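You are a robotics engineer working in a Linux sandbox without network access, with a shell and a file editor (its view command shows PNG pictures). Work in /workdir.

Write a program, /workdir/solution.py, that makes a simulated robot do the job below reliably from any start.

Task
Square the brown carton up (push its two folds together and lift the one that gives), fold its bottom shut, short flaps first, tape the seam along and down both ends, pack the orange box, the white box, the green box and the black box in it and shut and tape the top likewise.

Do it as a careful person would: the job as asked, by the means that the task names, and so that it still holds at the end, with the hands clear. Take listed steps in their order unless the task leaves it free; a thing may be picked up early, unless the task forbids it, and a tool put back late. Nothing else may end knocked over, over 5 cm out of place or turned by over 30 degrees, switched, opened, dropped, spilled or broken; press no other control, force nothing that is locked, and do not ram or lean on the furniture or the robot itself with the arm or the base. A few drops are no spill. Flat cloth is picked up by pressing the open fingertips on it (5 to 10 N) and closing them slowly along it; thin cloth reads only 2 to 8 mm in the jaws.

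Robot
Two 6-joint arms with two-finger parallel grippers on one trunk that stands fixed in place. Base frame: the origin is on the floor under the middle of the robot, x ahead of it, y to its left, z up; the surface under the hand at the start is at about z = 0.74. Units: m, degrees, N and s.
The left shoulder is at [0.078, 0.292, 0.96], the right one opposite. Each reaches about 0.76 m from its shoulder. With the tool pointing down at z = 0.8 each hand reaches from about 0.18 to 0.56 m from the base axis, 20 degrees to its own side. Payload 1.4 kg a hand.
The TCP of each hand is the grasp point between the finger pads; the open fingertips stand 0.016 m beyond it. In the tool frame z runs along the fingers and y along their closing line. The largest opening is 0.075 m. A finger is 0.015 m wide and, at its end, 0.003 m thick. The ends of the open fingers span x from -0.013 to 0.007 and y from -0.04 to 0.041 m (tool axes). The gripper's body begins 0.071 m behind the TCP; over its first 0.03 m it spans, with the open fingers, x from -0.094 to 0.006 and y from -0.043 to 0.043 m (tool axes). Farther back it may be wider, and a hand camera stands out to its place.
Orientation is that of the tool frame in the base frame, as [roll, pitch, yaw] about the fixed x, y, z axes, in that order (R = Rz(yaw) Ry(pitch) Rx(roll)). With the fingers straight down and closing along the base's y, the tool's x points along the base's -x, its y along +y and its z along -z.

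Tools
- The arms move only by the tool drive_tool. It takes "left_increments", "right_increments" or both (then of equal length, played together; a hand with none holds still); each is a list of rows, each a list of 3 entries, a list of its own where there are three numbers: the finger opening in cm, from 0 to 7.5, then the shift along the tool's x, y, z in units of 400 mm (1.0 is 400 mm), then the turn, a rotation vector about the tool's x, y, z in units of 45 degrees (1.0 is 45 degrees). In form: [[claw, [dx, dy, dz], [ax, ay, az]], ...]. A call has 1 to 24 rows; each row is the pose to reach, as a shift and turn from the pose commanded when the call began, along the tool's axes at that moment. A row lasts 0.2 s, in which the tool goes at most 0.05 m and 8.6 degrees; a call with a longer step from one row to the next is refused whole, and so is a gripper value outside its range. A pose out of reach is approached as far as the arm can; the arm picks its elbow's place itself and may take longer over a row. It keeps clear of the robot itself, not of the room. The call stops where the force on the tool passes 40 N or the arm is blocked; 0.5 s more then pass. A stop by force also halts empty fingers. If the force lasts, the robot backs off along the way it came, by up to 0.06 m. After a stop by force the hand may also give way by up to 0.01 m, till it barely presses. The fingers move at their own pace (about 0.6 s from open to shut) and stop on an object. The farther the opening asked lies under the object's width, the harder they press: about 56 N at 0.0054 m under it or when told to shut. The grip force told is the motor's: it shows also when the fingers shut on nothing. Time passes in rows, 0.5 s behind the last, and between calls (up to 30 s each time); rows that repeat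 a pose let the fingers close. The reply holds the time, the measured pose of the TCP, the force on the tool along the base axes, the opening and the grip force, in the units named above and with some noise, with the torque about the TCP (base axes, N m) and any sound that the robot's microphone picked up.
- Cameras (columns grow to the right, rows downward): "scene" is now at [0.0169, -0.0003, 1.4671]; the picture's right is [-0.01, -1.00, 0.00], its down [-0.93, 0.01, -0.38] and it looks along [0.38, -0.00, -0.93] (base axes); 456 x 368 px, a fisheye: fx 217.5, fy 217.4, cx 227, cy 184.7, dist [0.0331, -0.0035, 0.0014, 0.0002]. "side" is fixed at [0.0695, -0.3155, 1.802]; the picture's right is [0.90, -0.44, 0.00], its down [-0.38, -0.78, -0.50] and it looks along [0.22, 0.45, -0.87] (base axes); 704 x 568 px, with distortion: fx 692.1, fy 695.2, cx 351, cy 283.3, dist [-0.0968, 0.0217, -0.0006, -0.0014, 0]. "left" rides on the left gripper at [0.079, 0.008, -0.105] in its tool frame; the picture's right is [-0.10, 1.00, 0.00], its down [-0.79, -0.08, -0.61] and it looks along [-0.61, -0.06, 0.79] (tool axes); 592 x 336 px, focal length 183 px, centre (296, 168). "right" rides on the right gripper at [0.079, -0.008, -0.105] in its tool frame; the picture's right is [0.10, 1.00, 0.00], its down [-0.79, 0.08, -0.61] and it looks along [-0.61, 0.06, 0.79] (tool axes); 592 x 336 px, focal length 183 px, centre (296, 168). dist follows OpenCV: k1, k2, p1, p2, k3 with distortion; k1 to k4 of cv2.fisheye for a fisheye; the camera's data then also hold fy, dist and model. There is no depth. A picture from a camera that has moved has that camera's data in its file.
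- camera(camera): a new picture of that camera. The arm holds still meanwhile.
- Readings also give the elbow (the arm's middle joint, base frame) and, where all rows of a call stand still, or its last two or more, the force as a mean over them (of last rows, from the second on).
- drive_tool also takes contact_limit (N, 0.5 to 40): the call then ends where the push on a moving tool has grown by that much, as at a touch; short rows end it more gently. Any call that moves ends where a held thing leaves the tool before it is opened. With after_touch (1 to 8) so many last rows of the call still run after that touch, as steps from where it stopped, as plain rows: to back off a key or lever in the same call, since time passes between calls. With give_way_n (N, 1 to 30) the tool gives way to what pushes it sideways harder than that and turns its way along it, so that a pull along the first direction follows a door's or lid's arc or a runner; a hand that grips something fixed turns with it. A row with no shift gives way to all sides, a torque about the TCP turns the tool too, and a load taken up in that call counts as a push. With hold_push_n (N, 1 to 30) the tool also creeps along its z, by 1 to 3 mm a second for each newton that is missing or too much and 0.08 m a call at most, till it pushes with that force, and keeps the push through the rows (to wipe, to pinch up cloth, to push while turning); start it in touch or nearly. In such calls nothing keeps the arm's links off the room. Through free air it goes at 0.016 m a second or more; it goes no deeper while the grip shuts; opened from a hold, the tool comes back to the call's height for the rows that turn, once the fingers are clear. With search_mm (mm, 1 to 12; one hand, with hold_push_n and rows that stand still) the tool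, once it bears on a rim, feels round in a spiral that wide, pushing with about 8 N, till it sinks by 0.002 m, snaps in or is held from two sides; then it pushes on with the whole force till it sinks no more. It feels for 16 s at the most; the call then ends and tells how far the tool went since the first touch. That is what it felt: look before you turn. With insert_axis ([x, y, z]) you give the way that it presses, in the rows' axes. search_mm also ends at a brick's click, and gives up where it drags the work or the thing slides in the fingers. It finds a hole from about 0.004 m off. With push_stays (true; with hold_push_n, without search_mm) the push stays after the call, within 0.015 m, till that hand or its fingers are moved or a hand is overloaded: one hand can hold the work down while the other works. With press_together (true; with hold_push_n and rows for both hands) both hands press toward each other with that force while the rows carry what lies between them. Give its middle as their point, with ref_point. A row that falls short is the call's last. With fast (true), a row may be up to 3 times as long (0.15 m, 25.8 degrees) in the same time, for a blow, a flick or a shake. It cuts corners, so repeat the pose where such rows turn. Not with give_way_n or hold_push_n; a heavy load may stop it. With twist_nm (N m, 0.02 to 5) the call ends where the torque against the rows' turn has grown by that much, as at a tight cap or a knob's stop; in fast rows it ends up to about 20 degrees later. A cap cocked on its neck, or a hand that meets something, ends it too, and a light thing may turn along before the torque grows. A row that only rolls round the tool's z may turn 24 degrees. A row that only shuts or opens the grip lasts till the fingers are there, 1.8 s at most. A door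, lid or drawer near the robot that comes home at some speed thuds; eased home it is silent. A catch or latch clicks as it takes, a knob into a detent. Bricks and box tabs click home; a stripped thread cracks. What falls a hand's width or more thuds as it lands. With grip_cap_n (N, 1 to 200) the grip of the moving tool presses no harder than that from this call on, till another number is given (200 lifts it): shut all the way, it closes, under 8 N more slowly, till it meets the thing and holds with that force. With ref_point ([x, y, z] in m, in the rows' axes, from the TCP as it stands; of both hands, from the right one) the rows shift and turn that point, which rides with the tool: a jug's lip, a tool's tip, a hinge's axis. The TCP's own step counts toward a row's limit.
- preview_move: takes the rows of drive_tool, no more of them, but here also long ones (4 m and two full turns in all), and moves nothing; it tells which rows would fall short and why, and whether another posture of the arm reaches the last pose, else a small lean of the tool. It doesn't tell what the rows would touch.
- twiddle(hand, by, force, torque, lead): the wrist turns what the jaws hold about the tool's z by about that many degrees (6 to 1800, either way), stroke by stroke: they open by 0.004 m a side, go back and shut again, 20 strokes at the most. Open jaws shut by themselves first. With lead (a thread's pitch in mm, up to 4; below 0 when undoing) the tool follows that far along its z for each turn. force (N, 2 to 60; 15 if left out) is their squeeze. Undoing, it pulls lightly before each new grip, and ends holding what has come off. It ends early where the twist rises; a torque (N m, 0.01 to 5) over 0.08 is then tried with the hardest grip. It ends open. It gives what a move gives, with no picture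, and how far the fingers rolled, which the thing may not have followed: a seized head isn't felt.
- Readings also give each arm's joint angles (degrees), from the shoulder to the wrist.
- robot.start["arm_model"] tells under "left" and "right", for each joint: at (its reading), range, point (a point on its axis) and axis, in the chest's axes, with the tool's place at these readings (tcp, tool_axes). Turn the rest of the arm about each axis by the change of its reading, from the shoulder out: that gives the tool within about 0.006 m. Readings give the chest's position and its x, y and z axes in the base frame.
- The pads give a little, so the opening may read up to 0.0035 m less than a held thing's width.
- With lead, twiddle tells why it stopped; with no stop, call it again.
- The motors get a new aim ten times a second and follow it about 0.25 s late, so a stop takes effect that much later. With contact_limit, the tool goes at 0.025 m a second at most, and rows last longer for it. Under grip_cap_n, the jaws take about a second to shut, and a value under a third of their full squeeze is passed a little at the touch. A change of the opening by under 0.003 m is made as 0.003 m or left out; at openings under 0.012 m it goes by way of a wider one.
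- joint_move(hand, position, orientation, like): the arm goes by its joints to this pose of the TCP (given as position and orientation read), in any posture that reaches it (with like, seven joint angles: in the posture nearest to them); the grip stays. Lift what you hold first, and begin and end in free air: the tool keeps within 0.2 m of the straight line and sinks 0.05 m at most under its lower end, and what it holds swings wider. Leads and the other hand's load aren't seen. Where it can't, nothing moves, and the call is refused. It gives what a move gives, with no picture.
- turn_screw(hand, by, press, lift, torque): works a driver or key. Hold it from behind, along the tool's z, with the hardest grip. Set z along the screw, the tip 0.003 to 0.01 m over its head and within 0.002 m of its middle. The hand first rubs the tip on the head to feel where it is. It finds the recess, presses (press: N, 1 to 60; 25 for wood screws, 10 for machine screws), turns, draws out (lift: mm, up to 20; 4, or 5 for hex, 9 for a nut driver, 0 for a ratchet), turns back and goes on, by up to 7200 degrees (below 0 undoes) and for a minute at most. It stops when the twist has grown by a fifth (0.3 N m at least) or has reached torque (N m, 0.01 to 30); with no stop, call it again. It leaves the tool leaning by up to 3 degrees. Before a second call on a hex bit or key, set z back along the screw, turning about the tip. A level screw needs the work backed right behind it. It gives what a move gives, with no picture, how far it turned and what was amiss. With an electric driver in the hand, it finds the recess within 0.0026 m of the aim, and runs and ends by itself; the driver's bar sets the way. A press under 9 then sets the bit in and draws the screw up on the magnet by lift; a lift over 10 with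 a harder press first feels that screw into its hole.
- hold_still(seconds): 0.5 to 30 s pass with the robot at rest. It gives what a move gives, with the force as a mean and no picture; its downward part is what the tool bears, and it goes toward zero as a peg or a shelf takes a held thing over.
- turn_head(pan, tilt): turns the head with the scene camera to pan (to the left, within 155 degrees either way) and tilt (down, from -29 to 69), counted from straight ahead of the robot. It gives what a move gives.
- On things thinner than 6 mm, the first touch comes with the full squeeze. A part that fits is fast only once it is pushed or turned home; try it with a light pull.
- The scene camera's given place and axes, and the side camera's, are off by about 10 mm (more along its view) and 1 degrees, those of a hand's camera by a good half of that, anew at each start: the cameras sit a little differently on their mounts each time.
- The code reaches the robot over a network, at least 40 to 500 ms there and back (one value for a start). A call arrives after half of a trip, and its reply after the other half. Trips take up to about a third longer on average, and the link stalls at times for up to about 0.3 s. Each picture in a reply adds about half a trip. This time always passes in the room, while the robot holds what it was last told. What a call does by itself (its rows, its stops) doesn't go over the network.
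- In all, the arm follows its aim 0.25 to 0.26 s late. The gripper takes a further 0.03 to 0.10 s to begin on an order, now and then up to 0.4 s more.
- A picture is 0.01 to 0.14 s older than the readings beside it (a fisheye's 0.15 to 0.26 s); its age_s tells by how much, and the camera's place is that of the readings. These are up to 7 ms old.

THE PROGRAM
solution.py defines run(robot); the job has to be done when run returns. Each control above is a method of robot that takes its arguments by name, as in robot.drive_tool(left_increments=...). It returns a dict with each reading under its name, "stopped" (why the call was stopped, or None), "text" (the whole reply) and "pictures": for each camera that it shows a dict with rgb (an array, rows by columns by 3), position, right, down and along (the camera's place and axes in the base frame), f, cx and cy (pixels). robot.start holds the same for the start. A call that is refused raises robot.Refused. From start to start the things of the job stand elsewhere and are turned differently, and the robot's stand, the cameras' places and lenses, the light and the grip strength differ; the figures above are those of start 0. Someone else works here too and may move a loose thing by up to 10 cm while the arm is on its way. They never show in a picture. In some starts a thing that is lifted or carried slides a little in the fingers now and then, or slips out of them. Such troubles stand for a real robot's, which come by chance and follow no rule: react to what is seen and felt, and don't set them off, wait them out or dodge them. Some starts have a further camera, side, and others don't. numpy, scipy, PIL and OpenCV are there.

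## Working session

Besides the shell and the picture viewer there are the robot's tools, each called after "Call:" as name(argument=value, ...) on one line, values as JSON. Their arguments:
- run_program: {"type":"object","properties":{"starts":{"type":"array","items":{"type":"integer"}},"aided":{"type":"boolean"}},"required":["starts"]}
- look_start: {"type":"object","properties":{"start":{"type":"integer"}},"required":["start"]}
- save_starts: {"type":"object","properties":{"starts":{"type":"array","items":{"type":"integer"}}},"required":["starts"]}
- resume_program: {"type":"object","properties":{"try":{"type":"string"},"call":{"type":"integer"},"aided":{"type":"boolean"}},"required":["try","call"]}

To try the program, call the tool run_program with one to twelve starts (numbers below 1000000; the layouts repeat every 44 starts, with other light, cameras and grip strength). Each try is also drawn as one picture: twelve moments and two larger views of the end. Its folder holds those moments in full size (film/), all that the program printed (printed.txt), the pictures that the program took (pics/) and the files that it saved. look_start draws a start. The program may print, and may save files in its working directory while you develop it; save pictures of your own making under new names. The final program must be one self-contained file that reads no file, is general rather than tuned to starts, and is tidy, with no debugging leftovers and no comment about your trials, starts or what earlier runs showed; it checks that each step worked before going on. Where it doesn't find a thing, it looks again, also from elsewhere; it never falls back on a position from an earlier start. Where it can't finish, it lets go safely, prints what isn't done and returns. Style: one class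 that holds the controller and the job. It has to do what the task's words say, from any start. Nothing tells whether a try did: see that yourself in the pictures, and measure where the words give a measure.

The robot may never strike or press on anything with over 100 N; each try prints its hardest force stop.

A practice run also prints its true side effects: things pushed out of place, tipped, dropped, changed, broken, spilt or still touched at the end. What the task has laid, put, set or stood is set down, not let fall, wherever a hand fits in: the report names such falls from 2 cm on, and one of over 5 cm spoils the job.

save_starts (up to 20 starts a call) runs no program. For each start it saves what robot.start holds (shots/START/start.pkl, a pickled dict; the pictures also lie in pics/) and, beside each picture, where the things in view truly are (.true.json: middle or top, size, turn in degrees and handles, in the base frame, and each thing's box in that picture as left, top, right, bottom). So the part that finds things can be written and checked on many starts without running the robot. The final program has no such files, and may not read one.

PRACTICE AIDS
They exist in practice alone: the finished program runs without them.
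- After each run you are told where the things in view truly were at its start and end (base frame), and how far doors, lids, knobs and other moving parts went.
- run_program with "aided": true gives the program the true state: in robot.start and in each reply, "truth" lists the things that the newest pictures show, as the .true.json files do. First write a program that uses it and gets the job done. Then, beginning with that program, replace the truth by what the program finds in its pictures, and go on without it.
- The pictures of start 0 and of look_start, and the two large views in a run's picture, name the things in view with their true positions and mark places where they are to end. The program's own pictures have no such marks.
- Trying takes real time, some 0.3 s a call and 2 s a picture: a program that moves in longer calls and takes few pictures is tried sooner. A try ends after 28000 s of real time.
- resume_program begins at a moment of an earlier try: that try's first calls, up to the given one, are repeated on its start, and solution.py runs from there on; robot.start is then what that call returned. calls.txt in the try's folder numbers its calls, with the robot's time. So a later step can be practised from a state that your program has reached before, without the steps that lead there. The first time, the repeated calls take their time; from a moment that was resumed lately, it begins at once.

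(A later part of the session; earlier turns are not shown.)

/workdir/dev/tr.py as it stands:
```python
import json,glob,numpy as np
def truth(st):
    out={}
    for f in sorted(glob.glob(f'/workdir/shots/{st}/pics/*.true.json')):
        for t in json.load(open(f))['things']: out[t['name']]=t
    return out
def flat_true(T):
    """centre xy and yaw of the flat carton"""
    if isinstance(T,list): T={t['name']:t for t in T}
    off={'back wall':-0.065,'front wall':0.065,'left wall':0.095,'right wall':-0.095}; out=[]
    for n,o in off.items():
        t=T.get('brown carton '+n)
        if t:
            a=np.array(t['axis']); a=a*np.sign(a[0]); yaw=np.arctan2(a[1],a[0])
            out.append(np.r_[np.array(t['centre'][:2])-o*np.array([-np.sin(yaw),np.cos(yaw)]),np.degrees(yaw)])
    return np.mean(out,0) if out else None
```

```bash
cd /workdir; cat src/b_core.py src/c_calib.py
```

```text
class CartonPacker:
    """The controller and the job."""

    HEAD_TILT = 65
    LEAST_BEND = 32  # A straighter elbow makes the joints' friction read as a large force.
    PARKED = vec(-65, -10, 105, 70, 90, 0)
    REST_POSTURE = vec(0, 20, 100, 60, 90, 0)
    FINGER_ENDS = vec((0.004, -0.04, 0.015), (0.004, 0.04, 0.015))

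    def __init__(self, robot):
        self.robot = robot
        self.reading = robot.start
        self.arm_errors = {hand: np.zeros(11) for hand in HANDS}
        self.mount_errors = {camera: np.zeros(6) for camera in (*HANDS, 'scene')}
        self.command = {hand: self.read_pose(hand) for hand in HANDS}
        self.aim = dict(self.command)
        self.claw = {hand: OPEN for hand in HANDS}
        self.burden = {hand: None for hand in HANDS}
        self.heard = ''
        self.boxes, self.dropped, self.row, self.fixtures, self.placard = {}, set(), [], [], FAR_AWAY
        self.flat = self.spot = self.shape = self.solids = self.skew = self.floor = None
        self.gun_shape = self.gun_place = self.gun_home = self.gun_hold = self.steer = self.press = self.taped = None

    # ---- Readings and motion. Poses are true ones: the arms' errors are taken out on the way. ----

    def read_pose(self, hand):
        return (np.array(self.reading[hand + '_position'], float),
                Rotation.from_euler('xyz', self.reading[hand + '_orientation'], degrees=True).as_matrix())

    def read_joints(self, hand):
        return inverse(hand, *self.read_pose(hand))[0]

    def true_pose(self, hand, q):
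        return arm_with_errors(hand, q, self.arm_errors[hand])

    def pose(self, hand):
        return self.true_pose(hand, self.read_joints(hand))

    def tip(self, hand):
        position, axes = self.pose(hand)
        return position + axes @ TIP

    def force(self, hand):
        return np.array(self.reading.get(hand + '_mean force', self.reading[hand + '_contact_force']), float)

    def opening(self, hand):
        return self.reading[hand + '_grip_width']

    def joints_for(self, hand, pose):
        """The joint readings at a pose, and the margin to the end of the arm's reach (negative beyond it)."""
        errors = self.arm_errors[hand]
        plumb = rot(X, errors[9]) @ rot(Y, errors[10])
        q, reach = inverse(hand, (pose[0] - errors[6:9] - arm_base(hand)) @ plumb + arm_base(hand), plumb.T @ pose[1])
        q = q - errors[:6]
        return q, min(reach / 2 - 1, *(q - RANGES[:, 0]), *(RANGES[:, 1] - q))

    def margin(self, hand, pose):
        return self.joints_for(hand, pose)[1]

    def reaching(self, hand, pose_for, axes, margin=6, most=48):
        """The pose_for(axes) whose axes are tilted away from the arm's base as little as its reach allows."""
        pivot = np.cross(unit((pose_for(axes)[0] - arm_base(hand)) * (1, 1, 0)), Z)
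        poses = []
        for tilt in range(0, most + 1, 2):
            poses.append(pose_for(rot(pivot, tilt) @ axes))
            if self.margin(hand, poses[-1]) >= margin:
                break
        return max(poses, key=lambda pose: self.margin(hand, pose))

    def yielding(self, hand, q, force, point):
        """How far the joints yield while the tool exerts a force at one of its points."""
        def place(q):
            return placed(point, *self.true_pose(hand, q))
        return YIELD * [(place(q + 0.01 * e) - place(q)) @ force / np.radians(0.01) for e in np.eye(6)]

    def pushing(self, hand, pose, force, point=TIP):
        """The aim that leaves the soft arm at a pose while it exerts a force."""
        q = self.joints_for(hand, (pose[0] + FLEX * force, pose[1]))[0]
        return self.true_pose(hand, q + self.yielding(hand, q, force, point))

    def poke(self, hand, point, axes, force=0 * Z, place=tip_at):
        """The aim for shut fingers that press with their tips at a point."""
        return (*self.reaching(hand, lambda axes: self.pushing(hand, place(point, axes), force), axes), 0)

    def joint_aim(self, hand, pose):
        """The joint angles to command for a pose, with the sag under what the hand carries made up for."""
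        q = self.joints_for(hand, pose)[0]
        return q if self.burden[hand] is None else q + self.yielding(hand, q, *self.burden[hand])

    def move(self, left=(), right=(), step=0.04, hold=0, **options):
        """Leads the hands together through poses, each with an optional finger opening in cm as third entry.

        A row covers at most step metres; hold repeats the last row.
        """
        ways = {hand: way if isinstance(way, list) else [way] for hand, way in zip(HANDS, (left, right)) if way}
        rows = {hand: [] for hand in ways}
        for i in range(max(map(len, ways.values()))):
            goals = {hand: way[min(i, len(way) - 1)] for hand, way in ways.items()}
            turns = {hand: turn_between(self.aim[hand][1], goals[hand][1]) for hand in ways}
            count = int(max(max(np.linalg.norm(goals[hand][0] - self.aim[hand][0]) / step,
                                np.linalg.norm(turns[hand]) / 7.5) for hand in ways) - 1e-3) + 1
            for hand, (position, axes, *claw) in goals.items():
                start, start_axes = self.aim[hand]
                self.claw[hand] = claw[0] if claw else self.claw[hand]
                for share in np.arange(1, count + 1) / count:
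                    pose = start + (position - start) * share, start_axes @ turned(turns[hand] * share)
                    rows[hand].append((self.joint_aim(hand, pose), self.claw[hand]))
                self.aim[hand] = position, axes
        self.play({hand: rows[hand] + rows[hand][-1:] * hold for hand in rows}, **options)

    def follow(self, stages, **options):
        """Moves through stages, each of which holds a pose for every hand that takes part."""
        self.move(**{hand: [stage[hand] for stage in stages] for hand in stages[0]}, **options)

    def swing(self, left=None, right=None, hold=0):
        """Takes the hands through free air to poses, with the joints turning evenly and no dip on the way."""
        rows = {}
        for hand, goal in zip(HANDS, (left, right)):
            if goal:
                start, end = inverse(hand, *self.command[hand])[0], self.joint_aim(hand, goal)
                floor = min(self.underside(hand, start), self.underside(hand, end))
                self.aim[hand], self.claw[hand] = goal[:2], goal[2] if len(goal) > 2 else self.claw[hand]
                rows[hand] = []
                for share in [*(0.5 - 0.5 * np.cos(np.linspace(0, np.pi, 8)[1:]))] + [1] * hold:
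                    q = start + (end - start) * share
                    while self.underside(hand, q) < floor - 0.003:
                        q[1] -= 0.5
                    rows[hand].append((q, self.claw[hand]))
        self.play(rows)

    def underside(self, hand, q):
        return placed(np.concatenate(hand_solids(0.075)), *self.true_pose(hand, q))[:, 2].min()

    def play(self, rows, **options):
        """Drives rows of (joint readings, finger opening), with rows put in between where a step is too long."""
        here = {hand: inverse(hand, *self.command[hand])[0] for hand in rows}
        poses = {hand: [] for hand in rows}
        for row in zip(*rows.values()):
            goals = {hand: np.clip(q, RANGES[:, 0] + 1, RANGES[:, 1] - 1) for hand, (q, _) in zip(rows, row)}
            for count in itertools.count(1):
                parts = {hand: [forward(hand, q) for q in np.linspace(here[hand], goals[hand], count + 1)]
                         for hand in rows}
                if all(np.linalg.norm(b[0] - a[0]) < 0.048 and np.linalg.norm(turn_between(a[1], b[1])) < 8.4
                       and np.abs(goals[hand] - here[hand]).max() < 11 * count
                       for hand, part in parts.items() for a, b in zip(part, part[1:])):
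                    break
            for hand, (_, claw) in zip(rows, row):
                poses[hand] += [(*pose, claw) for pose in parts[hand][1:]]
            here = goals
        for first in range(0, max(map(len, poses.values())), 24):
            increments = {}
            for hand in rows:
                origin, axes = self.command[hand]
                increments[hand + '_increments'] = [
                    [float(claw), list((position - origin) @ axes / 0.4), list(turn_between(axes, goal) / 45)]
                    for position, goal, claw in poses[hand][first:first + 24]]
                self.command[hand] = poses[hand][first:first + 24][-1][:2]
            self.reading = self.robot.drive_tool(**increments, **options)
            self.heard += str(self.reading.get('heard', ''))
            trouble = self.reading['stopped'] or next((key for key in self.reading if 'out of reach' in key), None)
            if trouble:
                self.command.update({hand: self.read_pose(hand) for hand in rows})
                self.aim.update({hand: self.pose(hand) for hand in rows})
                raise Stopped(trouble)

    def settle(self, left=None, right=None, tolerance=0.0012, tries=3):
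        """Brings the hands to poses in free air, making up for what the joints' friction leaves short."""
        goals = {hand: goal for hand, goal in zip(HANDS, (left, right)) if goal}
        self.move(hold=1, **goals)
        for _ in range(tries):
            rows = {}
            for hand, goal in goals.items():
                if np.linalg.norm(self.pose(hand)[0] - goal[0]) > tolerance:
                    short = self.joints_for(hand, goal)[0] - self.read_joints(hand)
                    rows[hand] = [(inverse(hand, *self.command[hand])[0] + 0.8 * short, self.claw[hand])] * 2
            if rows:
                self.play(rows)

    def shifted(self, hand, offset, *claw):
        return (self.aim[hand][0] + offset, self.aim[hand][1], *claw)

    def lower(self, hand, depth, force=4, step=0.003):
        """Lowers a hand step by step until something bears it; tells if that happened within a depth."""
        self.move(hold=2, **{hand: self.shifted(hand, -step * Z)})
        free = self.force(hand)[2]
        for _ in range(round(depth / step) - 1):
            self.move(hold=2, **{hand: self.shifted(hand, -step * Z)})
            if self.force(hand)[2] > free + force:
                return True
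        return False

    def bear_down(self, hand, aim_for, force):
        """Finds the rise at which aim_for(rise) has a hand press down with some force."""
        rise = 0
        for _ in range(4):
            self.move(hold=2, **{hand: aim_for(rise)})
            excess = self.force(hand)[2] - force
            if abs(excess) < 3:
                break
            rise += excess / 3500
        return rise

    def grip(self, hand, claw, rows=4, **options):
        self.move(**{hand: self.shifted(hand, 0 * Z, claw)}, hold=rows - 1, **options)

    def wait(self, seconds):
        self.reading = self.robot.hold_still(seconds=seconds)

    def park(self, *hands):
        """Swings hands out to the sides, where they hide nothing from the head."""
        self.swing(**{hand: self.true_pose(hand, self.PARKED) for hand in hands})

    def back_off(self, *hands):
        """Draws hands out of whatever they are at, up and a little apart, in short moves that may each be stopped."""
        for rise in (0, 0.03, 0.04, 0.05, 0.13):
            for hand in hands:
                position, axes = self.pose(hand)
                position = position + np.clip(1 - position[2], 0, rise) * Z + 0.15 * rise * SIDE[hand] * Y
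                position -= 0.02 * axes[:, 2] * (rise == 0)
                pose = self.reaching(hand, lambda axes: tip_at(position + self.pose(hand)[1] @ TIP, axes), axes, 3, 16)
                self.aim[hand] = pose
                with contextlib.suppress(Stopped):
                    self.play({hand: [(np.clip(self.joint_aim(hand, pose), *(RANGES.T + [[3], [-3]])), self.claw[hand])]})
        for hand in hands:
            self.realign(hand)

    def realign(self, hand):
        """Commands the pose that the rows count from outright, since a pose out of reach leaves it uncertain."""
        position, axes = self.command[hand]
        with contextlib.suppress(self.robot.Refused):
            self.reading = self.robot.joint_move(hand=hand, position=list(position), like=self.reading[hand + '_joint angles'],
                                                 orientation=list(Rotation.from_matrix(axes).as_euler('xyz', degrees=True)))

    # ---- Pictures ----

    def robot_solids(self, camera):
        """The parts of the robot that can hide something from a camera."""
        solids = [block((0.1, y, 0.86), (0.16, y + 0.1, 0.9)) for y in np.arange(-0.4, 0.35, 0.1)]
        for hand in HANDS:
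            parts = [placed(solid, *self.pose(hand)) for solid in hand_solids(self.opening(hand))]
            joints = [block(point - size, point + size)
                      for point, size in zip(links(hand, self.read_joints(hand))[0], (0.038, 0.038, 0.046, 0.04))]
            solids += parts[:3] if hand == camera else parts + [np.r_[a, b] for a, b in zip(joints, joints[1:])]
        return solids

    def corrected(self, view, arm_errors, mount_errors):
        """A view with its camera moved from where it was reported to where the errors put it."""
        position, axes = view['reported']
        if view['camera'] in HANDS:
            read, read_axes = forward(view['camera'], view['joints'])
            true, true_axes = arm_with_errors(view['camera'], view['joints'], arm_errors)
            position, axes = true + true_axes @ read_axes.T @ (position - read), true_axes @ read_axes.T @ axes
        return dict(view, position=position + axes @ mount_errors[:3], axes=axes @ turned(mount_errors[3:]))

    def look(self, camera):
        """A new picture, with its camera's true pose and the mask of what the robot doesn't hide."""
        view = dict(self.robot.camera(camera=camera)['pictures'][camera], camera=camera)
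        axes = Rotation.from_matrix(np.c_[view['right'], view['down'], view['along']]).as_matrix()
        view.update(rgb=balanced(view['rgb']), reported=(np.array(view['position'], float), axes),
                    joints=self.read_joints(camera) if camera in HANDS else None, placard=self.placard)
        view = self.corrected(view, self.arm_errors.get(camera), self.mount_errors[camera])
        view['clear'] = unhidden(view, self.robot_solids(camera))
        return view

    def viewpoints(self):
        """Pictures of the bench from one place after another, for as long as more are asked for."""
        yield self.look('scene')
        for pan in (-20, 20):
            self.robot.turn_head(pan=pan, tilt=58)
            view = self.look('scene')
            self.robot.turn_head(pan=0, tilt=self.HEAD_TILT)
            yield view
        for hand in HANDS:
            if self.burden[hand] is None:
                self.swing(hold=2, **{hand: (vec(0.32, 0.2 * SIDE[hand], 1.01), facing(hand, 0, 16, -25 * SIDE[hand]), OPEN)})
                view = self.look(hand)
                self.park(hand)
                yield view

    def seek(self, name, find):
        """What find(view) makes of the first picture in which it finds its thing."""
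        for view in self.viewpoints():
            if (found := find(view)) is not None:
                return found
        raise Failure(f'the {name} was not found')

    def seek_carton(self, name, shapes, *searches):
        """The (x, y, yaw) of the carton, which has one of some shapes; a search is a (guess, reach, turn)."""
        def find(view):
            for where in searches:
                fits = [(*fit_carton(view, shape, *where), shape) for shape in shapes]
                place, score, shape = max(fits, key=lambda fit: fit[1])
                if score > 0.55:
                    return place, shape
            return None
        place, self.shape = self.seek(name, find)
        self.solids, self.skew = self.shape(*place), place[3]
        return place[:3]

    def confirm_carton(self):
        """Looks, with the hands about to touch it, whether the carton is still where it was found."""
        view, centre = self.look('scene'), np.concatenate(self.solids).mean(0)

        def moved(x):
            return [placed(solid - centre, centre + (*x[:2], 0), rot(Z, x[2])) for solid in self.solids], [view]
        shift, [(points, matched)] = fit_outline(moved, np.zeros(3), (0.01, 0.01, 4), 'brown', (8, 4, 2))
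        if matched < 0.4 * points or np.any(np.abs(shift) > (0.007, 0.007, 5)):
            raise Failure('the carton is not where it was')

    # ---- Calibration on the flat carton ----

    def find_flat(self):
        self.flat = self.seek_carton('flat carton', [lying], ((0.38, 0.03, 0), 0.26, 60))
        return self.flat

    def survey(self, hand, centre):
        """Pictures of a spot from one hand, in postures that differ in every joint."""
        views = []
        heading = bearing(centre - arm_base(hand))
        for lean, tilt, roll in ((30, 25, 40), (30, 25, -45), (10, 36, -60), (0, 14, 0), (-12, 25, -20),
                                 (0, 30, 70), (15, 38, 20)):
            axes = facing(hand, lean, tilt, heading, roll)
            position = centre + 0.02 * axes[:, 0]
            position += axes[:, 2] * (0.94 - position[2]) / axes[2, 2]
            position += max(0.165 - placed(hand_points(0.075), position, axes)[:, 0].min(), 0) * X
            if self.margin(hand, (position, axes)) > 2:
                with contextlib.suppress(Stopped):
                    self.swing(hold=3, **{hand: (position, axes)})
                views.append(self.look(hand))
        self.park(hand)
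        return views

    def fingertips(self, view, mount_errors):
        """Where the ends of the open fingers should be in a picture from their hand."""
        ends = placed(self.FINGER_ENDS, *forward(view['camera'], view['joints']))
        return project(self.corrected(view, np.zeros(11), mount_errors), ends)

    def find_fingertips(self, views):
        """Where one hand's pictures show the ends of its open fingers, which are dark in all of them."""
        brightest = np.max([view['rgb'].max(-1) for view in views], axis=0)
        found = []
        for column, row in self.fingertips(views[0], np.zeros(6)):
            columns, rows = np.meshgrid(np.arange(-22, 22, 0.25) + column, np.arange(-20, 30, 0.25) + row)
            patch = sample(brightest, np.dstack([columns, rows]))
            dark = patch < (np.percentile(patch, 3) + np.percentile(patch, 65)) / 2
            labels = cv2.connectedComponents(dark.astype(np.uint8))[1]
            finger = labels == np.bincount(labels[dark]).argmax()
            end = np.argsort(rows[finger], kind='stable')[:200]
            found.append((columns[finger][end].mean(), rows[finger][end].mean()))
        return np.array(found)

    def fit_errors(self, views, flat):
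        """Finds the errors of both arms and all cameras from pictures of the flat carton."""
        own = {hand: [view for view in views if view['camera'] == hand] for hand in HANDS}
        tips = {hand: self.find_fingertips(own[hand]) for hand in HANDS}

        def unpack(x):
            arms, mounts = {}, {'scene': x[3:9]}
            for hand, part in zip(HANDS, np.split(x[9:], 2)):
                # An arm's errors are known to cancel, more or less, at the tool in its resting posture.
                arms[hand], mounts[hand] = part[:11].copy(), part[11:]
                arms[hand][6:9] += (forward(hand, self.REST_POSTURE)[0] + part[6:9]
                                    - arm_with_errors(hand, self.REST_POSTURE, part)[0])
            return arms, mounts

        def build(x):
            arms, mounts = unpack(x)
            return lying(*x[:3]), [self.corrected(v, arms.get(v['camera']), mounts[v['camera']]) for v in views]

        def tip_misses(x):
            return np.ravel([self.fingertips(own[hand][0], unpack(x)[1][hand]) - tips[hand] for hand in HANDS]) / 0.6

        camera_spread = (0.004, 0.004, 0.008, 0.6, 0.6, 0.6)
        arm_spread = (0.6, 0.6, 0.6, 5, 1.5, 1.5, 0.005, 0.005, 0.005, 1, 1, *camera_spread)
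        spread = (0.02, 0.02, 2, *np.multiply(camera_spread, 2), *arm_spread, *arm_spread)
        x, counts = fit_outline(build, np.r_[flat, np.zeros(40)], spread, 'brown', (30, 16, 8, 4, 2.5, 2), tip_misses)
        if counts[:, 1].sum() < 0.6 * counts[:, 0].sum():
            raise Failure('the pictures of the flat carton do not agree')
        self.arm_errors, self.mount_errors = unpack(x)

    def calibrate(self):
        """Works out the errors of the arms and cameras from pictures of the flat carton."""
        self.robot.turn_head(pan=0, tilt=self.HEAD_TILT)
        self.park(*HANDS)
        flat = self.find_flat()
        views = [view for hand in HANDS for view in self.survey(hand, vec(*flat[:2], TABLE))]
        if np.any(np.abs(self.find_flat() - flat) > (0.002, 0.002, 1)):
            raise Failure('the flat carton was moved')
        self.fit_errors([self.look('scene')] + views, flat)
```

```bash
cd /workdir; cat src/f_boxes.py src/g_job.py src/z_end.py
```

```text
    # ---- The boxes. A box's place is its (x, y, yaw, underside). ----

    def find_row(self, view):
        """Places for the boxes side by side, on a bare stretch of the bench to the right of the mat."""
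        places = level_grid(0.36, -0.48, TABLE, 80, 0.005)
        bare = is_colour(cv2.blur(sample(view['rgb'], project(view, places)), (3, 3)), 'grey')
        free = (cv2.blur(bare.astype(np.float32), (79, 25)) > 0.99) & (np.abs(places[..., 0] - 0.36) < 0.07)
        if not free.any():
            raise Failure('there is no room for the boxes')
        x, y, _ = min(places[free], key=lambda place: 3 * abs(place[0] - 0.41) + abs(place[1] + 0.42))
        return [vec(x, y + 0.115 - 0.08 * i, 0, TABLE) for i in range(len(BOXES))]

    def find_box(self, colour, view, guess, reach, turn=90):
        """A box's place in a picture, within some reach of a guess, or None."""
        sizes = [BOX] + [BOX_ON_SIDE] * (colour in self.dropped)
        found, score = max((fit_box(view, colour, guess, reach, turn, size) for size in sizes), key=lambda fit: fit[1])
        if score < (0.62 if colour == 'white' else 0.48):
            return None
        on_flat = self.flat is not None and covers(bounds(self.solids), found)
        return vec(*found[:2], guess[2] + wrap(found[2] - guess[2], 180), TABLE + on_flat * FLAT[2])

    def find_boxes(self, colours):
        """Finds boxes, by preference near where they were last."""
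        def find(colour, view):
            last = self.boxes.get(colour)
            searches = [(vec(0.48, -0.03, 0, TABLE), 0.32)] if last is None else [(last, 0.14), (last, 0.22)]
            found = (self.find_box(colour, view, *where) for where in searches)
            return next((place for place in found if place is not None), None)
        view = self.look('scene')
        for colour in colours:
            place = find(colour, view)
            self.boxes[colour] = self.seek(colour + ' box', functools.partial(find, colour)) if place is None else place

    def take_stock(self):
        """Finds the things on the bench, and chooses where the boxes are to wait and where the carton is to stand."""
        view = self.look('scene')
        self.placard = find_placard(view)
        tote, score = locate(view, functools.partial(box_solids, size=TOTE), 'blue', (0.5, -0.32, 0), 0.15, 10)
        self.find_flat()
        self.find_gun()
        self.gun_home = self.gun_place
        self.find_boxes(BOXES)
        self.fixtures = [self.placard, CHEST_PLATE] + rims(*tote, TOTE) * int(score > 0.4)
        self.row = self.find_row(view)
        y = np.clip(-0.04, self.gun_home[1] - 0.47, max(self.gun_home[1] - 0.36, -0.1))
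        self.spot = vec(0.382, y, np.interp(y, (-0.1, -0.04), (18, 25)))

    def obstacles(self, without):
        things = [(place, BOX) for colour, place in self.boxes.items() if colour != without]
        return things + self.fixtures + [((*self.gun_place, TABLE), GUN), bounds(self.solids)]

    def strain(self, hand, poses, opening, obstacles):
        """A cost for poses that lie near the end of the arm's range or near obstacles; infinite if they can't be had."""
        q = np.array([self.joints_for(hand, pose)[0] for pose in [(poses[0][0] + 0.052 * Z, poses[0][1]), *poses]])
        margin, bend = min((q - RANGES[:, 0]).min(), (RANGES[:, 1] - q).min()), q[:, 2].min() - self.LEAST_BEND
        if margin < 0.5 or bend < 0 or (gap := min(clearance(pose, opening, obstacles) for pose in poses)) < 0.001:
            return np.inf
        return max(1 - margin / 8, 0) * 3 + max(1 - bend / 12, 0) ** 2 * 25 + max(0.008 - gap, 0) * 400

    def at_box(self, box, tilt, lean=0, back=0, height=0.014):
        """The pose of a hand that holds a box across, with its fingertips some way back from the box's middle."""
        frame = rot(Z, box[2])
        return tip_at(vec(*box[:2], box[3] + height) - back * frame[:, 0], frame @ rot(Y, -tilt) @ rot(X, lean) @ DOWN)

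    def at_leaning_box(self, box, size, lean, *hold):
        """The same for a box that leans to its right (or left, if negative) on a lower edge."""
        (position, axes), frame = self.at_box(box, *hold), rot(Z, box[2])
        edge, turn = vec(*box[:2], box[3]) - np.sign(lean) * size[1] / 2 * frame[:, 1], rot(frame[:, 0], lean)
        return edge + turn @ (position - edge), turn @ axes

    def plan_grasps(self, colour, hands):
        """Yields (cost, action) for the ways of picking a box up and moving it."""
        obstacles, tilts = self.obstacles(colour), range(-16 if self.boxes[colour][0] < 0.5 else 0, 53, 4)
        for hand, end, lean, tilt, back in itertools.product(hands, (0, 180), (0, -8, 8, -16, 16), tilts,
                                                             (0, 0.012, 0.024, 0.034)):
            box = self.boxes[colour] + (0, 0, end, 0)
            hold = tilt, lean, back - 0.0002 * abs(tilt), 0.014 + 0.001 * max(tilt - 44, 0)
            cost = abs(tilt) / 50 + abs(lean) / 5 + 60 * back + (hand == LEFT)
            yield (cost + self.strain(hand, [self.at_box(box, *hold)], 0.066, obstacles),
                   functools.partial(self.move_box, colour, hand, box, *hold))

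    def plan_turns(self, colour, hands):
        """Yields (cost, action) for the ways of drawing a box's near end round till it points at a hand."""
        (x, y, yaw, base), obstacles = self.boxes[colour], self.obstacles(colour)
        for hand, lap, tilt, rolled, play in itertools.product(hands, (0, -180, 180), range(10, 62, 4), (0, 1), (1, 0.3)):
            way = vec(x, y) - arm_base(hand)[:2]
            askew = wrap(yaw - bearing(way), 180) + lap
            if 12 < abs(askew) < 115 and np.linalg.norm(way) + 0.021 * np.cos(np.radians(askew)) < 0.716:
                frame, side = rot(Z, bearing(way) + askew), np.sign(askew)
                pivot = vec(x, y, base + BOX[2] - 0.01) + 0.021 * frame[:, 0]
                axes = facing(hand, 0, tilt, bearing(way), 90 * rolled * side * SIDE[hand])
                overhang, poses = 0.01 * np.tan(np.radians(tilt + 14 * rolled)), []
                for turn, gap in [(0, 0.006)] + [(turn, 0) for turn in np.linspace(0, askew - 5 * side, 8)]:
                    out = BOX[1] / 2 + 0.006 + play * (gap + overhang * abs(np.sin(np.radians(askew - turn))))
                    poses.append((*tip_on(pivot + rot(Z, -turn) @ frame @ (-0.047, -side * out, 0), axes), 0))
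                cost = tilt / 30 + abs(askew) / 60 + 20 * np.linalg.norm(way) + 5 - 8 * play
                yield cost + self.strain(hand, poses, 0, obstacles), functools.partial(self.nudge_box, hand, poses)

    def plan_sweeps(self, colour, hands):
        """Yields (cost, action) for the ways of sweeping a box with the edge of the fingers toward the other arm."""
        (x, y, yaw, base), obstacles = self.boxes[colour], self.obstacles(colour)
        for hand, sweep, tilt, beyond in itertools.product(hands, (10, 6), range(52, 68, 2), (0.02, 0.014, 0.008)):
            pivot, side = arm_base(hand) * (1, 1, 0), SIDE[hand]
            way = vec(x, y, 0) - pivot
            end = pivot + rot(Z, -side * sweep) @ way
            gain = np.linalg.norm(way) - np.linalg.norm((end - arm_base(OTHER[hand]))[:2])
            if gain > 0.025 and not any(covers(obstacle, np.linspace(pivot + way, end, 4)[1:], 0.045).any()
                                        for obstacle in obstacles):
                out, poses = np.abs(rot(Z, yaw - bearing(way))[1]) @ BOX / 2 + 0.008, []
                for turn, gap in [(0, 0.012), *((turn, 0) for turn in np.linspace(0, sweep, 4)), (sweep, 0.012)]:
                    heading = bearing(way) - side * turn
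                    point = pivot + rot(Z, heading) @ (np.linalg.norm(way) + beyond, side * (out + gap), base + 0.018)
                    poses.append((*tip_at(point, facing(hand, 0, tilt, heading - 5 * side, 90)), 0))
                yield (25 - sweep / 3 - 300 * beyond + self.strain(hand, poses, 0, obstacles),
                       functools.partial(self.nudge_box, hand, poses))

    def above(self, hand, pose):
        """A pose high over another, from which the hand can swing clear of what lies on the bench."""
        return self.reaching(hand, lambda axes: (pose[0] + 0.12 * Z - 0.06 * pose[1][:, 2] * (1, 1, 0), axes), pose[1])

    def descend(self, hand, pose, gap):
        """Comes down from above to a pose, with a stop a gap short of it to get the position right."""
        self.move(**{hand: (pose[0] + (gap + 0.025) * Z, pose[1])})
        self.settle(**{hand: (pose[0] + gap * Z, pose[1])}, tolerance=0.002, tries=2)
        self.move(**{hand: pose}, step=0.007, hold=1)

    def withdraw(self, hand):
        self.move(**{hand: [self.shifted(hand, 0.05 * Z), self.above(hand, self.aim[hand])]}, step=0.03)

    def nudge_box(self, hand, poses):
        self.swing(**{hand: (*self.above(hand, poses[0]), 0)})
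        self.descend(hand, poses[0], 0.018)
        self.move(**{hand: poses}, step=0.005, hold=1)
        self.withdraw(hand)

    def holds_box(self, hand, *sizes):
        return any(abs(self.opening(hand) - size[1] + 0.001) < 0.005 for size in sizes or (BOX, BOX_ON_SIDE))

    def pick_box(self, colour, hand, box, *hold):
        """Picks a box up, after a last look at it from close by; tells if the hand holds it."""
        self.swing(**{hand: (*self.above(hand, self.at_box(box, *hold)), 6.6)}, hold=2)
        seen = self.find_box(colour, self.look(hand), box, 0.03, 20)
        if seen is None or np.linalg.norm(seen[:2] - box[:2]) > 0.015 + 0.01 * (colour in self.dropped):
            return False
        position, axes = self.at_box(seen, *hold)
        self.descend(hand, self.reaching(hand, functools.partial(tip_at, position + axes @ TIP), axes, 3, 4), 0.027)
        if self.tip(hand)[2] < box[3] + hold[3] + 0.009:
            self.grip(hand, 0)
            if self.holds_box(hand):
                self.move(**{hand: self.shifted(hand, 0.07 * Z - 0.06 * (seen[0] - 0.4) * X)}, step=0.025)
                return True
            self.grip(hand, OPEN)
        self.withdraw(hand)
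        return False

    def set_box_down(self, colour, hand, places, tilt, back, height):
        """Carries the held box, low and on the near side of the bench, to the best of some places and sets it down.

        One that was picked up on its side is set down leaning so far that it tips onto its face.
        """
        def pose_for(place, lean):
            across = np.sign(lean) * rot(Z, place[2])[:2, 1]
            box = place + (*(BOX[1] + BOX[2]) / 2 * across, 0, -0.001)
            return self.at_leaning_box(box, BOX_ON_SIDE, lean, tilt, 0, back, height)

        def merit(choice):
            pose = pose_for(*choice)
            return min(self.margin(hand, pose) / 20, clearance(pose, 0.062, self.obstacles(colour)) / 0.01)
        place, lean = max(itertools.product(places, [0] if self.holds_box(hand, BOX) else [-46, 46]), key=merit)
        position, axes = pose_for(place, lean)
        if self.flat is not None and self.tip(hand)[0] > 0.5:
            near = vec(position[0], np.clip(position[1], -0.14, 0.14), position[2] + 0.075)
            self.swing(**{hand: self.reaching(hand, lambda axes: (near, axes), axes)})
        self.move(**{hand: (position + 0.075 * Z, axes)})
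        self.release_box(hand, (position, axes))
        self.boxes[colour] = place.copy() if lean else place
        if not lean:
            self.dropped.discard(colour)

    def release_box(self, hand, pose):
        self.descend(hand, pose, 0.012)
        flat = self.holds_box(hand, BOX)
        self.grip(hand, 6.2 if flat else 4.6, 3)
        if not flat:
            self.move(**{hand: self.shifted(hand, -0.05 * pose[1][:, 2])}, step=0.01)
        self.withdraw(hand)

    def note_drop(self, colour, hand):
        self.boxes[colour] = vec(*self.tip(hand)[:2], 0, TABLE)
        self.dropped.add(colour)

    def move_box(self, colour, hand, box, tilt, lean, *hold):
        """Takes a box to the row, or to the top of the flat carton if it needs a better grasp."""
        if hand == RIGHT and tilt < 38 or self.flat is None:
            places = [slot for slot in self.row if all(np.linalg.norm(slot[:2] - other[:2]) > 0.06
                                                       for name, other in self.boxes.items() if name != colour)]
        else:
            frame, room = rot(Z, self.flat[2])[:2, :2], FLAT[:2] / 2 - 0.055
            relay = self.flat[:2] + frame @ np.clip(((0.38, -0.02) - self.flat[:2]) @ frame, -room, room)
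            places = [vec(*relay, yaw, TABLE + FLAT[2]) for yaw in range(-40, 31, 10)]
        try:
            if self.pick_box(colour, hand, box, tilt, lean, *hold):
                self.set_box_down(colour, hand, places or self.row, tilt, *hold)
        except Stopped:
            if self.holds_box(hand):
                self.lower(hand, 0.2, 6, 0.005)
            self.note_drop(colour, hand)
            self.grip(hand, OPEN)
            self.back_off(hand)

    def line_boxes_up(self, colours=BOXES, hands=HANDS):
        """Clears boxes off the mat into a row on the right, within reach for packing."""
        def first(planner, colours, *hands):
            return cheapest(plan for colour in colours for plan in planner(colour, *hands))
        for _ in range(6 * len(colours)):
            waiting = [colour for colour in colours if not any(self.boxes[colour] is slot for slot in self.row)]
            if not waiting:
                return
            self.find_boxes(waiting)
            relayed = [colour for colour in waiting if self.boxes[colour][3] > TABLE or self.boxes[colour][1] < -0.25]
            plans = [first(self.plan_grasps, relayed, [RIGHT]) or first(self.plan_grasps, waiting, hands)]
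            if not plans[0] or plans[0][0] > 10:
                plans += [first(self.plan_turns, waiting, hands), first(self.plan_sweeps, waiting, hands)]
            if not any(plans):
                raise Failure(f'the {waiting[0]} box is out of reach')
            cheapest(filter(None, plans))[1]()
            self.park(*HANDS)
        raise Failure('the boxes could not be lined up')

    # ---- Packing ----

    # Where the boxes go in the carton: along it, the height under them, and how far they lean as they are let go.
    BERTHS = ((-0.061, 0.009, 18), (0.008, 0.007, 0), (-0.063, 0.044, 19), (-0.003, 0.039, 0))
    PACKING_HOLD = (10, 0, 0.015, 0.019)

    def at_berth(self, carton, along, base, lean):
        """The right hand's pose for a box that lies across the carton, leaning on its far edge."""
        x, y, _ = placed(vec(along, -0.012, 0), *carton)
        return self.at_leaning_box(vec(x, y, bearing(carton[1][:, 1]), TABLE + base), BOX, lean, *self.PACKING_HOLD)

    def over_flaps(self, position, axes):
        return self.reaching(RIGHT, lambda axes: (vec(*position[:2], TABLE + 0.22), axes), axes, 3)

    def stow_box(self, carton, berth):
        """Lowers the held box between the open flaps and lets it go where it touches down."""
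        frame, (position, axes) = carton[1], self.at_berth(carton, *berth)
        inward = 0.001 * berth[2] * frame[:, 0]
        over = self.over_flaps(position + inward, axes)
        beside = placed(vec(-0.08, -0.185, 0), *carton)
        self.move(right=self.reaching(RIGHT, lambda axes: (vec(*beside[:2], TABLE + 0.115), axes), axes), hold=1)
        self.confirm_carton()
        self.move(right=[self.over_flaps(beside, axes), over], hold=1)
        self.move(right=(position + inward + 0.055 * Z, axes), step=0.02)
        self.settle(right=(position + inward / 3 + 0.04 * Z, axes), tolerance=0.002, tries=2)
        self.move(right=(position + 0.014 * Z, axes), step=0.01)
        self.lower(RIGHT, 0.021, 5)
        if not self.holds_box(RIGHT, BOX) or self.pose(RIGHT)[0][2] > position[2] + 0.014:
            raise Failure('a box did not go into its place')
        self.grip(RIGHT, 5.5, 3)
        self.move(right=[self.shifted(RIGHT, -0.04 * axes[:, 2]), (over[0] - 0.03 * Z, over[1])], step=0.015)

    def push_home(self, carton, base):
        """Pushes the box that lies at some height in the near half of the carton up to the near wall."""
        def finger(along, rise=0):
            point = carton[0] * (1, 1, 0) + carton[1] @ (along, -0.018, TABLE + max(base + BOX[2] / 2, 0.033) + rise)
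            return (*tip_at(point, self.at_berth(carton, 0, 0, 15)[1]), 0)
        over, home = (*self.over_flaps(*finger(0.03)[:2]), 0), BOX[1] - LENGTH / 2 + 0.003
        self.swing(right=over)
        self.move(right=finger(0.005, 0.04), step=0.025)
        self.move(right=[finger(-0.005), finger(home)], step=0.008, hold=1)
        self.move(right=[finger(home + 0.015, 0.005), over], step=0.025)

    def lies_in_carton(self, colour):
        """Looks for a box; one that was let go over the carton and shows nowhere else is taken to be in it."""
        try:
            self.find_boxes([colour])
        except Failure:
            if not covers(bounds(self.solids), self.boxes[colour]):
                raise
        return covers(bounds(self.solids), self.boxes[colour])

    def lengthwise(self, colour):
        """A box's place, and the pose of the right hand that takes it there for packing."""
        box = vec(*self.boxes[colour][:2], wrap(self.boxes[colour][2], 180), TABLE)
        return box, self.at_box(box, *self.PACKING_HOLD)

    def bring_back(self, colour, carton):
        """Takes a box that has strayed back to the row, after getting the carton out of the way if need be."""
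        if not cheapest(self.plan_grasps(colour, [RIGHT])):
            self.slide_carton((*carton[0][:2], bearing(carton[1][:, 0])), self.spot + 0.05 * Y, WIDTH, 0.072)
            self.find_carton(upright, ALL_UP)
        self.line_boxes_up([colour], [RIGHT])
        self.find_boxes([colour])

    def load_box(self, colour, carton, berth):
        """Takes a box into the carton, or back to where it lay if it doesn't go in."""
        box, pose = self.lengthwise(colour)
        try:
            picked = self.pick_box(colour, RIGHT, box, *self.PACKING_HOLD)
            if picked:
                self.stow_box(carton, berth)
        except Failure:
            if self.holds_box(RIGHT):
                self.back_off(RIGHT)
                self.swing(right=self.above(RIGHT, pose))
                self.release_box(RIGHT, pose)
            self.note_drop(colour, RIGHT)
            raise
        if not picked:
            raise Failure(f'the {colour} box was missed')

    def pack_box(self, colour, berth):
        carton = self.place_carton(upright, ALL_UP)
        if colour in self.boxes and not self.lies_in_carton(colour):
            if colour in self.dropped or self.strain(RIGHT, self.lengthwise(colour)[1:], 0.066, self.obstacles(colour)) > 2.5:
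                self.bring_back(colour, carton)
                carton = self.place_carton(upright, ALL_UP)
            self.load_box(colour, carton, berth)
        self.boxes.pop(colour, None)
        if berth[2]:
            self.push_home(carton, berth[1])
        self.park(RIGHT)

    # ---- The job ----

    def let_go(self):
        """Sets down what the hands hold and takes them clear."""
        gun_aloft = self.burden[LEFT] and self.holds_gun() and self.pose(LEFT)[0][2] > TABLE + 0.06
        if not gun_aloft:
            self.burden[LEFT] = None
            for hand in HANDS:
                if self.claw[hand] == 0 and self.opening(hand) > 0.002:
                    with contextlib.suppress(Stopped):
                        self.lower(hand, 0.25, 5, 0.005)
                    self.grip(hand, self.opening(hand) * 100 + 1.2)
        self.back_off(*HANDS)
        self.park(RIGHT)
        if gun_aloft:
            self.put_gun_down()
        self.park(LEFT)

    def attempt(self, step):
        """Carries out a step, again from its beginning if it fails; tells the last failure, or None."""
        for _ in range(6):
            try:
                return step()
            except (Failure, self.robot.Refused) as error:
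                failure = error
                with contextlib.suppress(Failure, self.robot.Refused):
                    self.let_go()
        return failure

    def steps(self):
        return [('calibrating the arms', self.calibrate),
                ('finding the things', self.take_stock),
                ('clearing the boxes off the mat', self.line_boxes_up),
                ('squaring the carton up', self.square_up),
                ('standing it on end', self.stand_up),
                ('folding the bottom shut', self.fold_bottom),
                ('taping the bottom', functools.partial(self.tape_seam, on_flaps)),
                ('turning the carton over', self.turn_over),
                *((f'packing the {colour} box', functools.partial(self.pack_box, colour, berth))
                  for colour, berth in zip(BOXES, self.BERTHS)),
                ('folding the top shut', self.fold_top),
                ('taping the top', functools.partial(self.tape_seam, upright)),
                ('putting the tape gun back', lambda: self.shift_gun(self.gun_home))]

    def run(self):
        steps = self.steps()
        for i, (_, step) in enumerate(steps):
            if failure := self.attempt(step):
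                print(f'Stopped, as {failure}. Not done: ' + ', '.join(name for name, _ in steps[i:]) + '.')
                return
        print('The carton is packed, and shut and taped at both ends.')


def run(robot):
    CartonPacker(robot).run()
```

```bash
cd /workdir; cat dev/off.py | head -70; cat dev/mk2.sh; ls runs/083_start22
```

```text
# offline: exec the sources
import glob,pickle,sys,json
sys.path.insert(0,'/workdir/dev')
exec(''.join(open(f).read() for f in sorted(glob.glob('/workdir/src/[a-y]_*.py'))))
np.set_printoptions(precision=4,suppress=True,linewidth=220)
from tr import truth,flat_true
def save(p,im): cv2.imwrite(p,np.ascontiguousarray(np.clip(im,0,255).astype(np.uint8)[:,:,::-1]))
class Fake:
    def __init__(s,st): s.start=pickle.load(open(f'/workdir/shots/{st}/start.pkl','rb'))
    def camera(s,camera): return s.start
def rundir(n): return glob.glob('/workdir/runs/'+('%03d_start%d'%n if isinstance(n,tuple) else f'{int(n):03d}_*'))[0]
def views(n):
    vs=pickle.load(open(rundir(n)+'/views.pkl','rb'))
    for v in vs: v['rgb']=balanced(v['rgb']); v.setdefault('placard',FAR_AWAY)
    return vs
def state(n,call=None):
    f=open(rundir(n)+'/states.pkl','rb'); got=None
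    try:
        while True:
            x=pickle.load(f)
            if call is None or x['n']==call or x['step']==call: got=x
    except EOFError: pass
    b=CartonPacker(Fake(int(rundir(n).split('start')[1])%44)); vars(b).update(got['vars']); return b
def draw(view,solids,k=2,colour=None,reach=3):
    im=view['rgb'].copy(); im[view['clear']==0]=im[view['clear']==0]*0.6+(60,0,60)
    im=cv2.resize(im,None,fx=k,fy=k,interpolation=cv2.INTER_CUBIC)
    if solids:
        w,n=outline(view,solids); px=project(view,w@np.concatenate(solids))
        off=find_edges(view,px,n,colour,reach) if colour and len(px) else np.zeros(len(px))
        for p,o in zip(px,off):
            cv2.circle(im,tuple(np.rint(((p+0.5)*k-0.5)*8).astype(int)),8,(255,255,0) if abs(o)<1.2 else (255,0,0),-1,shift=3)
    return im
def tile(ims,c):
    h=max(i.shape[0] for i in ims); w=max(i.shape[1] for i in ims); r=-(-len(ims)//c); W=np.zeros((r*h,c*w,3),np.float32)
    for k,i in enumerate(ims): W[k//c*h:k//c*h+i.shape[0],k%c*w:k%c*w+i.shape[1]]=i
    return W
def remask(b,v):
    if v['camera'] in HANDS:
        h=v['camera']; sol=[block((0.1, y, 0.86), (0.16, y + 0.1, 0.9)) for y in np.arange(-0.4, 0.35, 0.1)]+[placed(s,*forward(h,v['joints'])) for s in hand_solids(0.075)[:3]]
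    else: sol=[block((0.1, y, 0.86), (0.16, y + 0.1, 0.9)) for y in np.arange(-0.4, 0.35, 0.1)]
    v['clear']=v['clear']&(255-cv2.dilate(shadow(v,sol),np.ones((9,9),np.uint8)))

def cviews(r):
    b=state(r); return b,[b.corrected(v,b.arm_errors.get(v['camera']),b.mount_errors[v['camera']]) for v in views(r)]
def unfold(carton,vnear,vlid,vfar,k=1):
    c,F=carton; ys=np.arange(0.075,-0.075,-0.001/k); e,t=LENGTH/2+CARD,HINGES[0]+CARD/2; out=[]
    for v,pts in ((vnear,[(-e,z) for z in np.arange(-0.05,t,0.001/k)]),(vlid,[(x,t) for x in np.arange(-e,e,0.001/k)]),(vfar,[(e,z) for z in np.arange(t,-0.05,-0.001/k)])):
        P=np.array([[(x,y,z) for x,z in pts] for y in ys]); out+=[sample(v['rgb'],project(v,placed(P,c,F))),np.zeros((len(ys),2,3),np.float32)]
    return np.hstack(out)
#!/bin/bash
# usage: mk2.sh [run/start call|mark]... < body (defines main(b))
cd /workdir
python3 - "$@" > /tmp/res.py <<'P'
import sys,pickle,base64,glob,json
R=[]
for r,c in zip(sys.argv[1::2],sys.argv[2::2]):
    a=r.split("/"); d=glob.glob("/workdir/runs/%03d_start%s"%(int(a[0]),a[1] if len(a)>1 else "*"))[0]; f=open(d+'/states.pkl','rb'); got=None
    try:
        while True:
            x=pickle.load(f)
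            if str(x['n'])==c or x['step']==c: got=x
    except EOFError: pass
    t=[x['r'].get('clock') for x in map(json.loads,open(d+'/calls.jsonl')) if x['n']==got['n']][0]
    R.append((t,base64.b64encode(pickle.dumps(got)).decode())); print('resume',d.split('/')[-1],'call',got['n'],t,file=sys.stderr)
print('RESUMES=%r'%R)
P
cat /tmp/res.py src/[a-y]_*.py dev/wrap.py - > solution.py
python3 -m py_compile solution.py
calls.jsonl
calls.txt
film
film.png
log.txt
pics
printed.txt
solution.py
states.pkl
views.pkl
```

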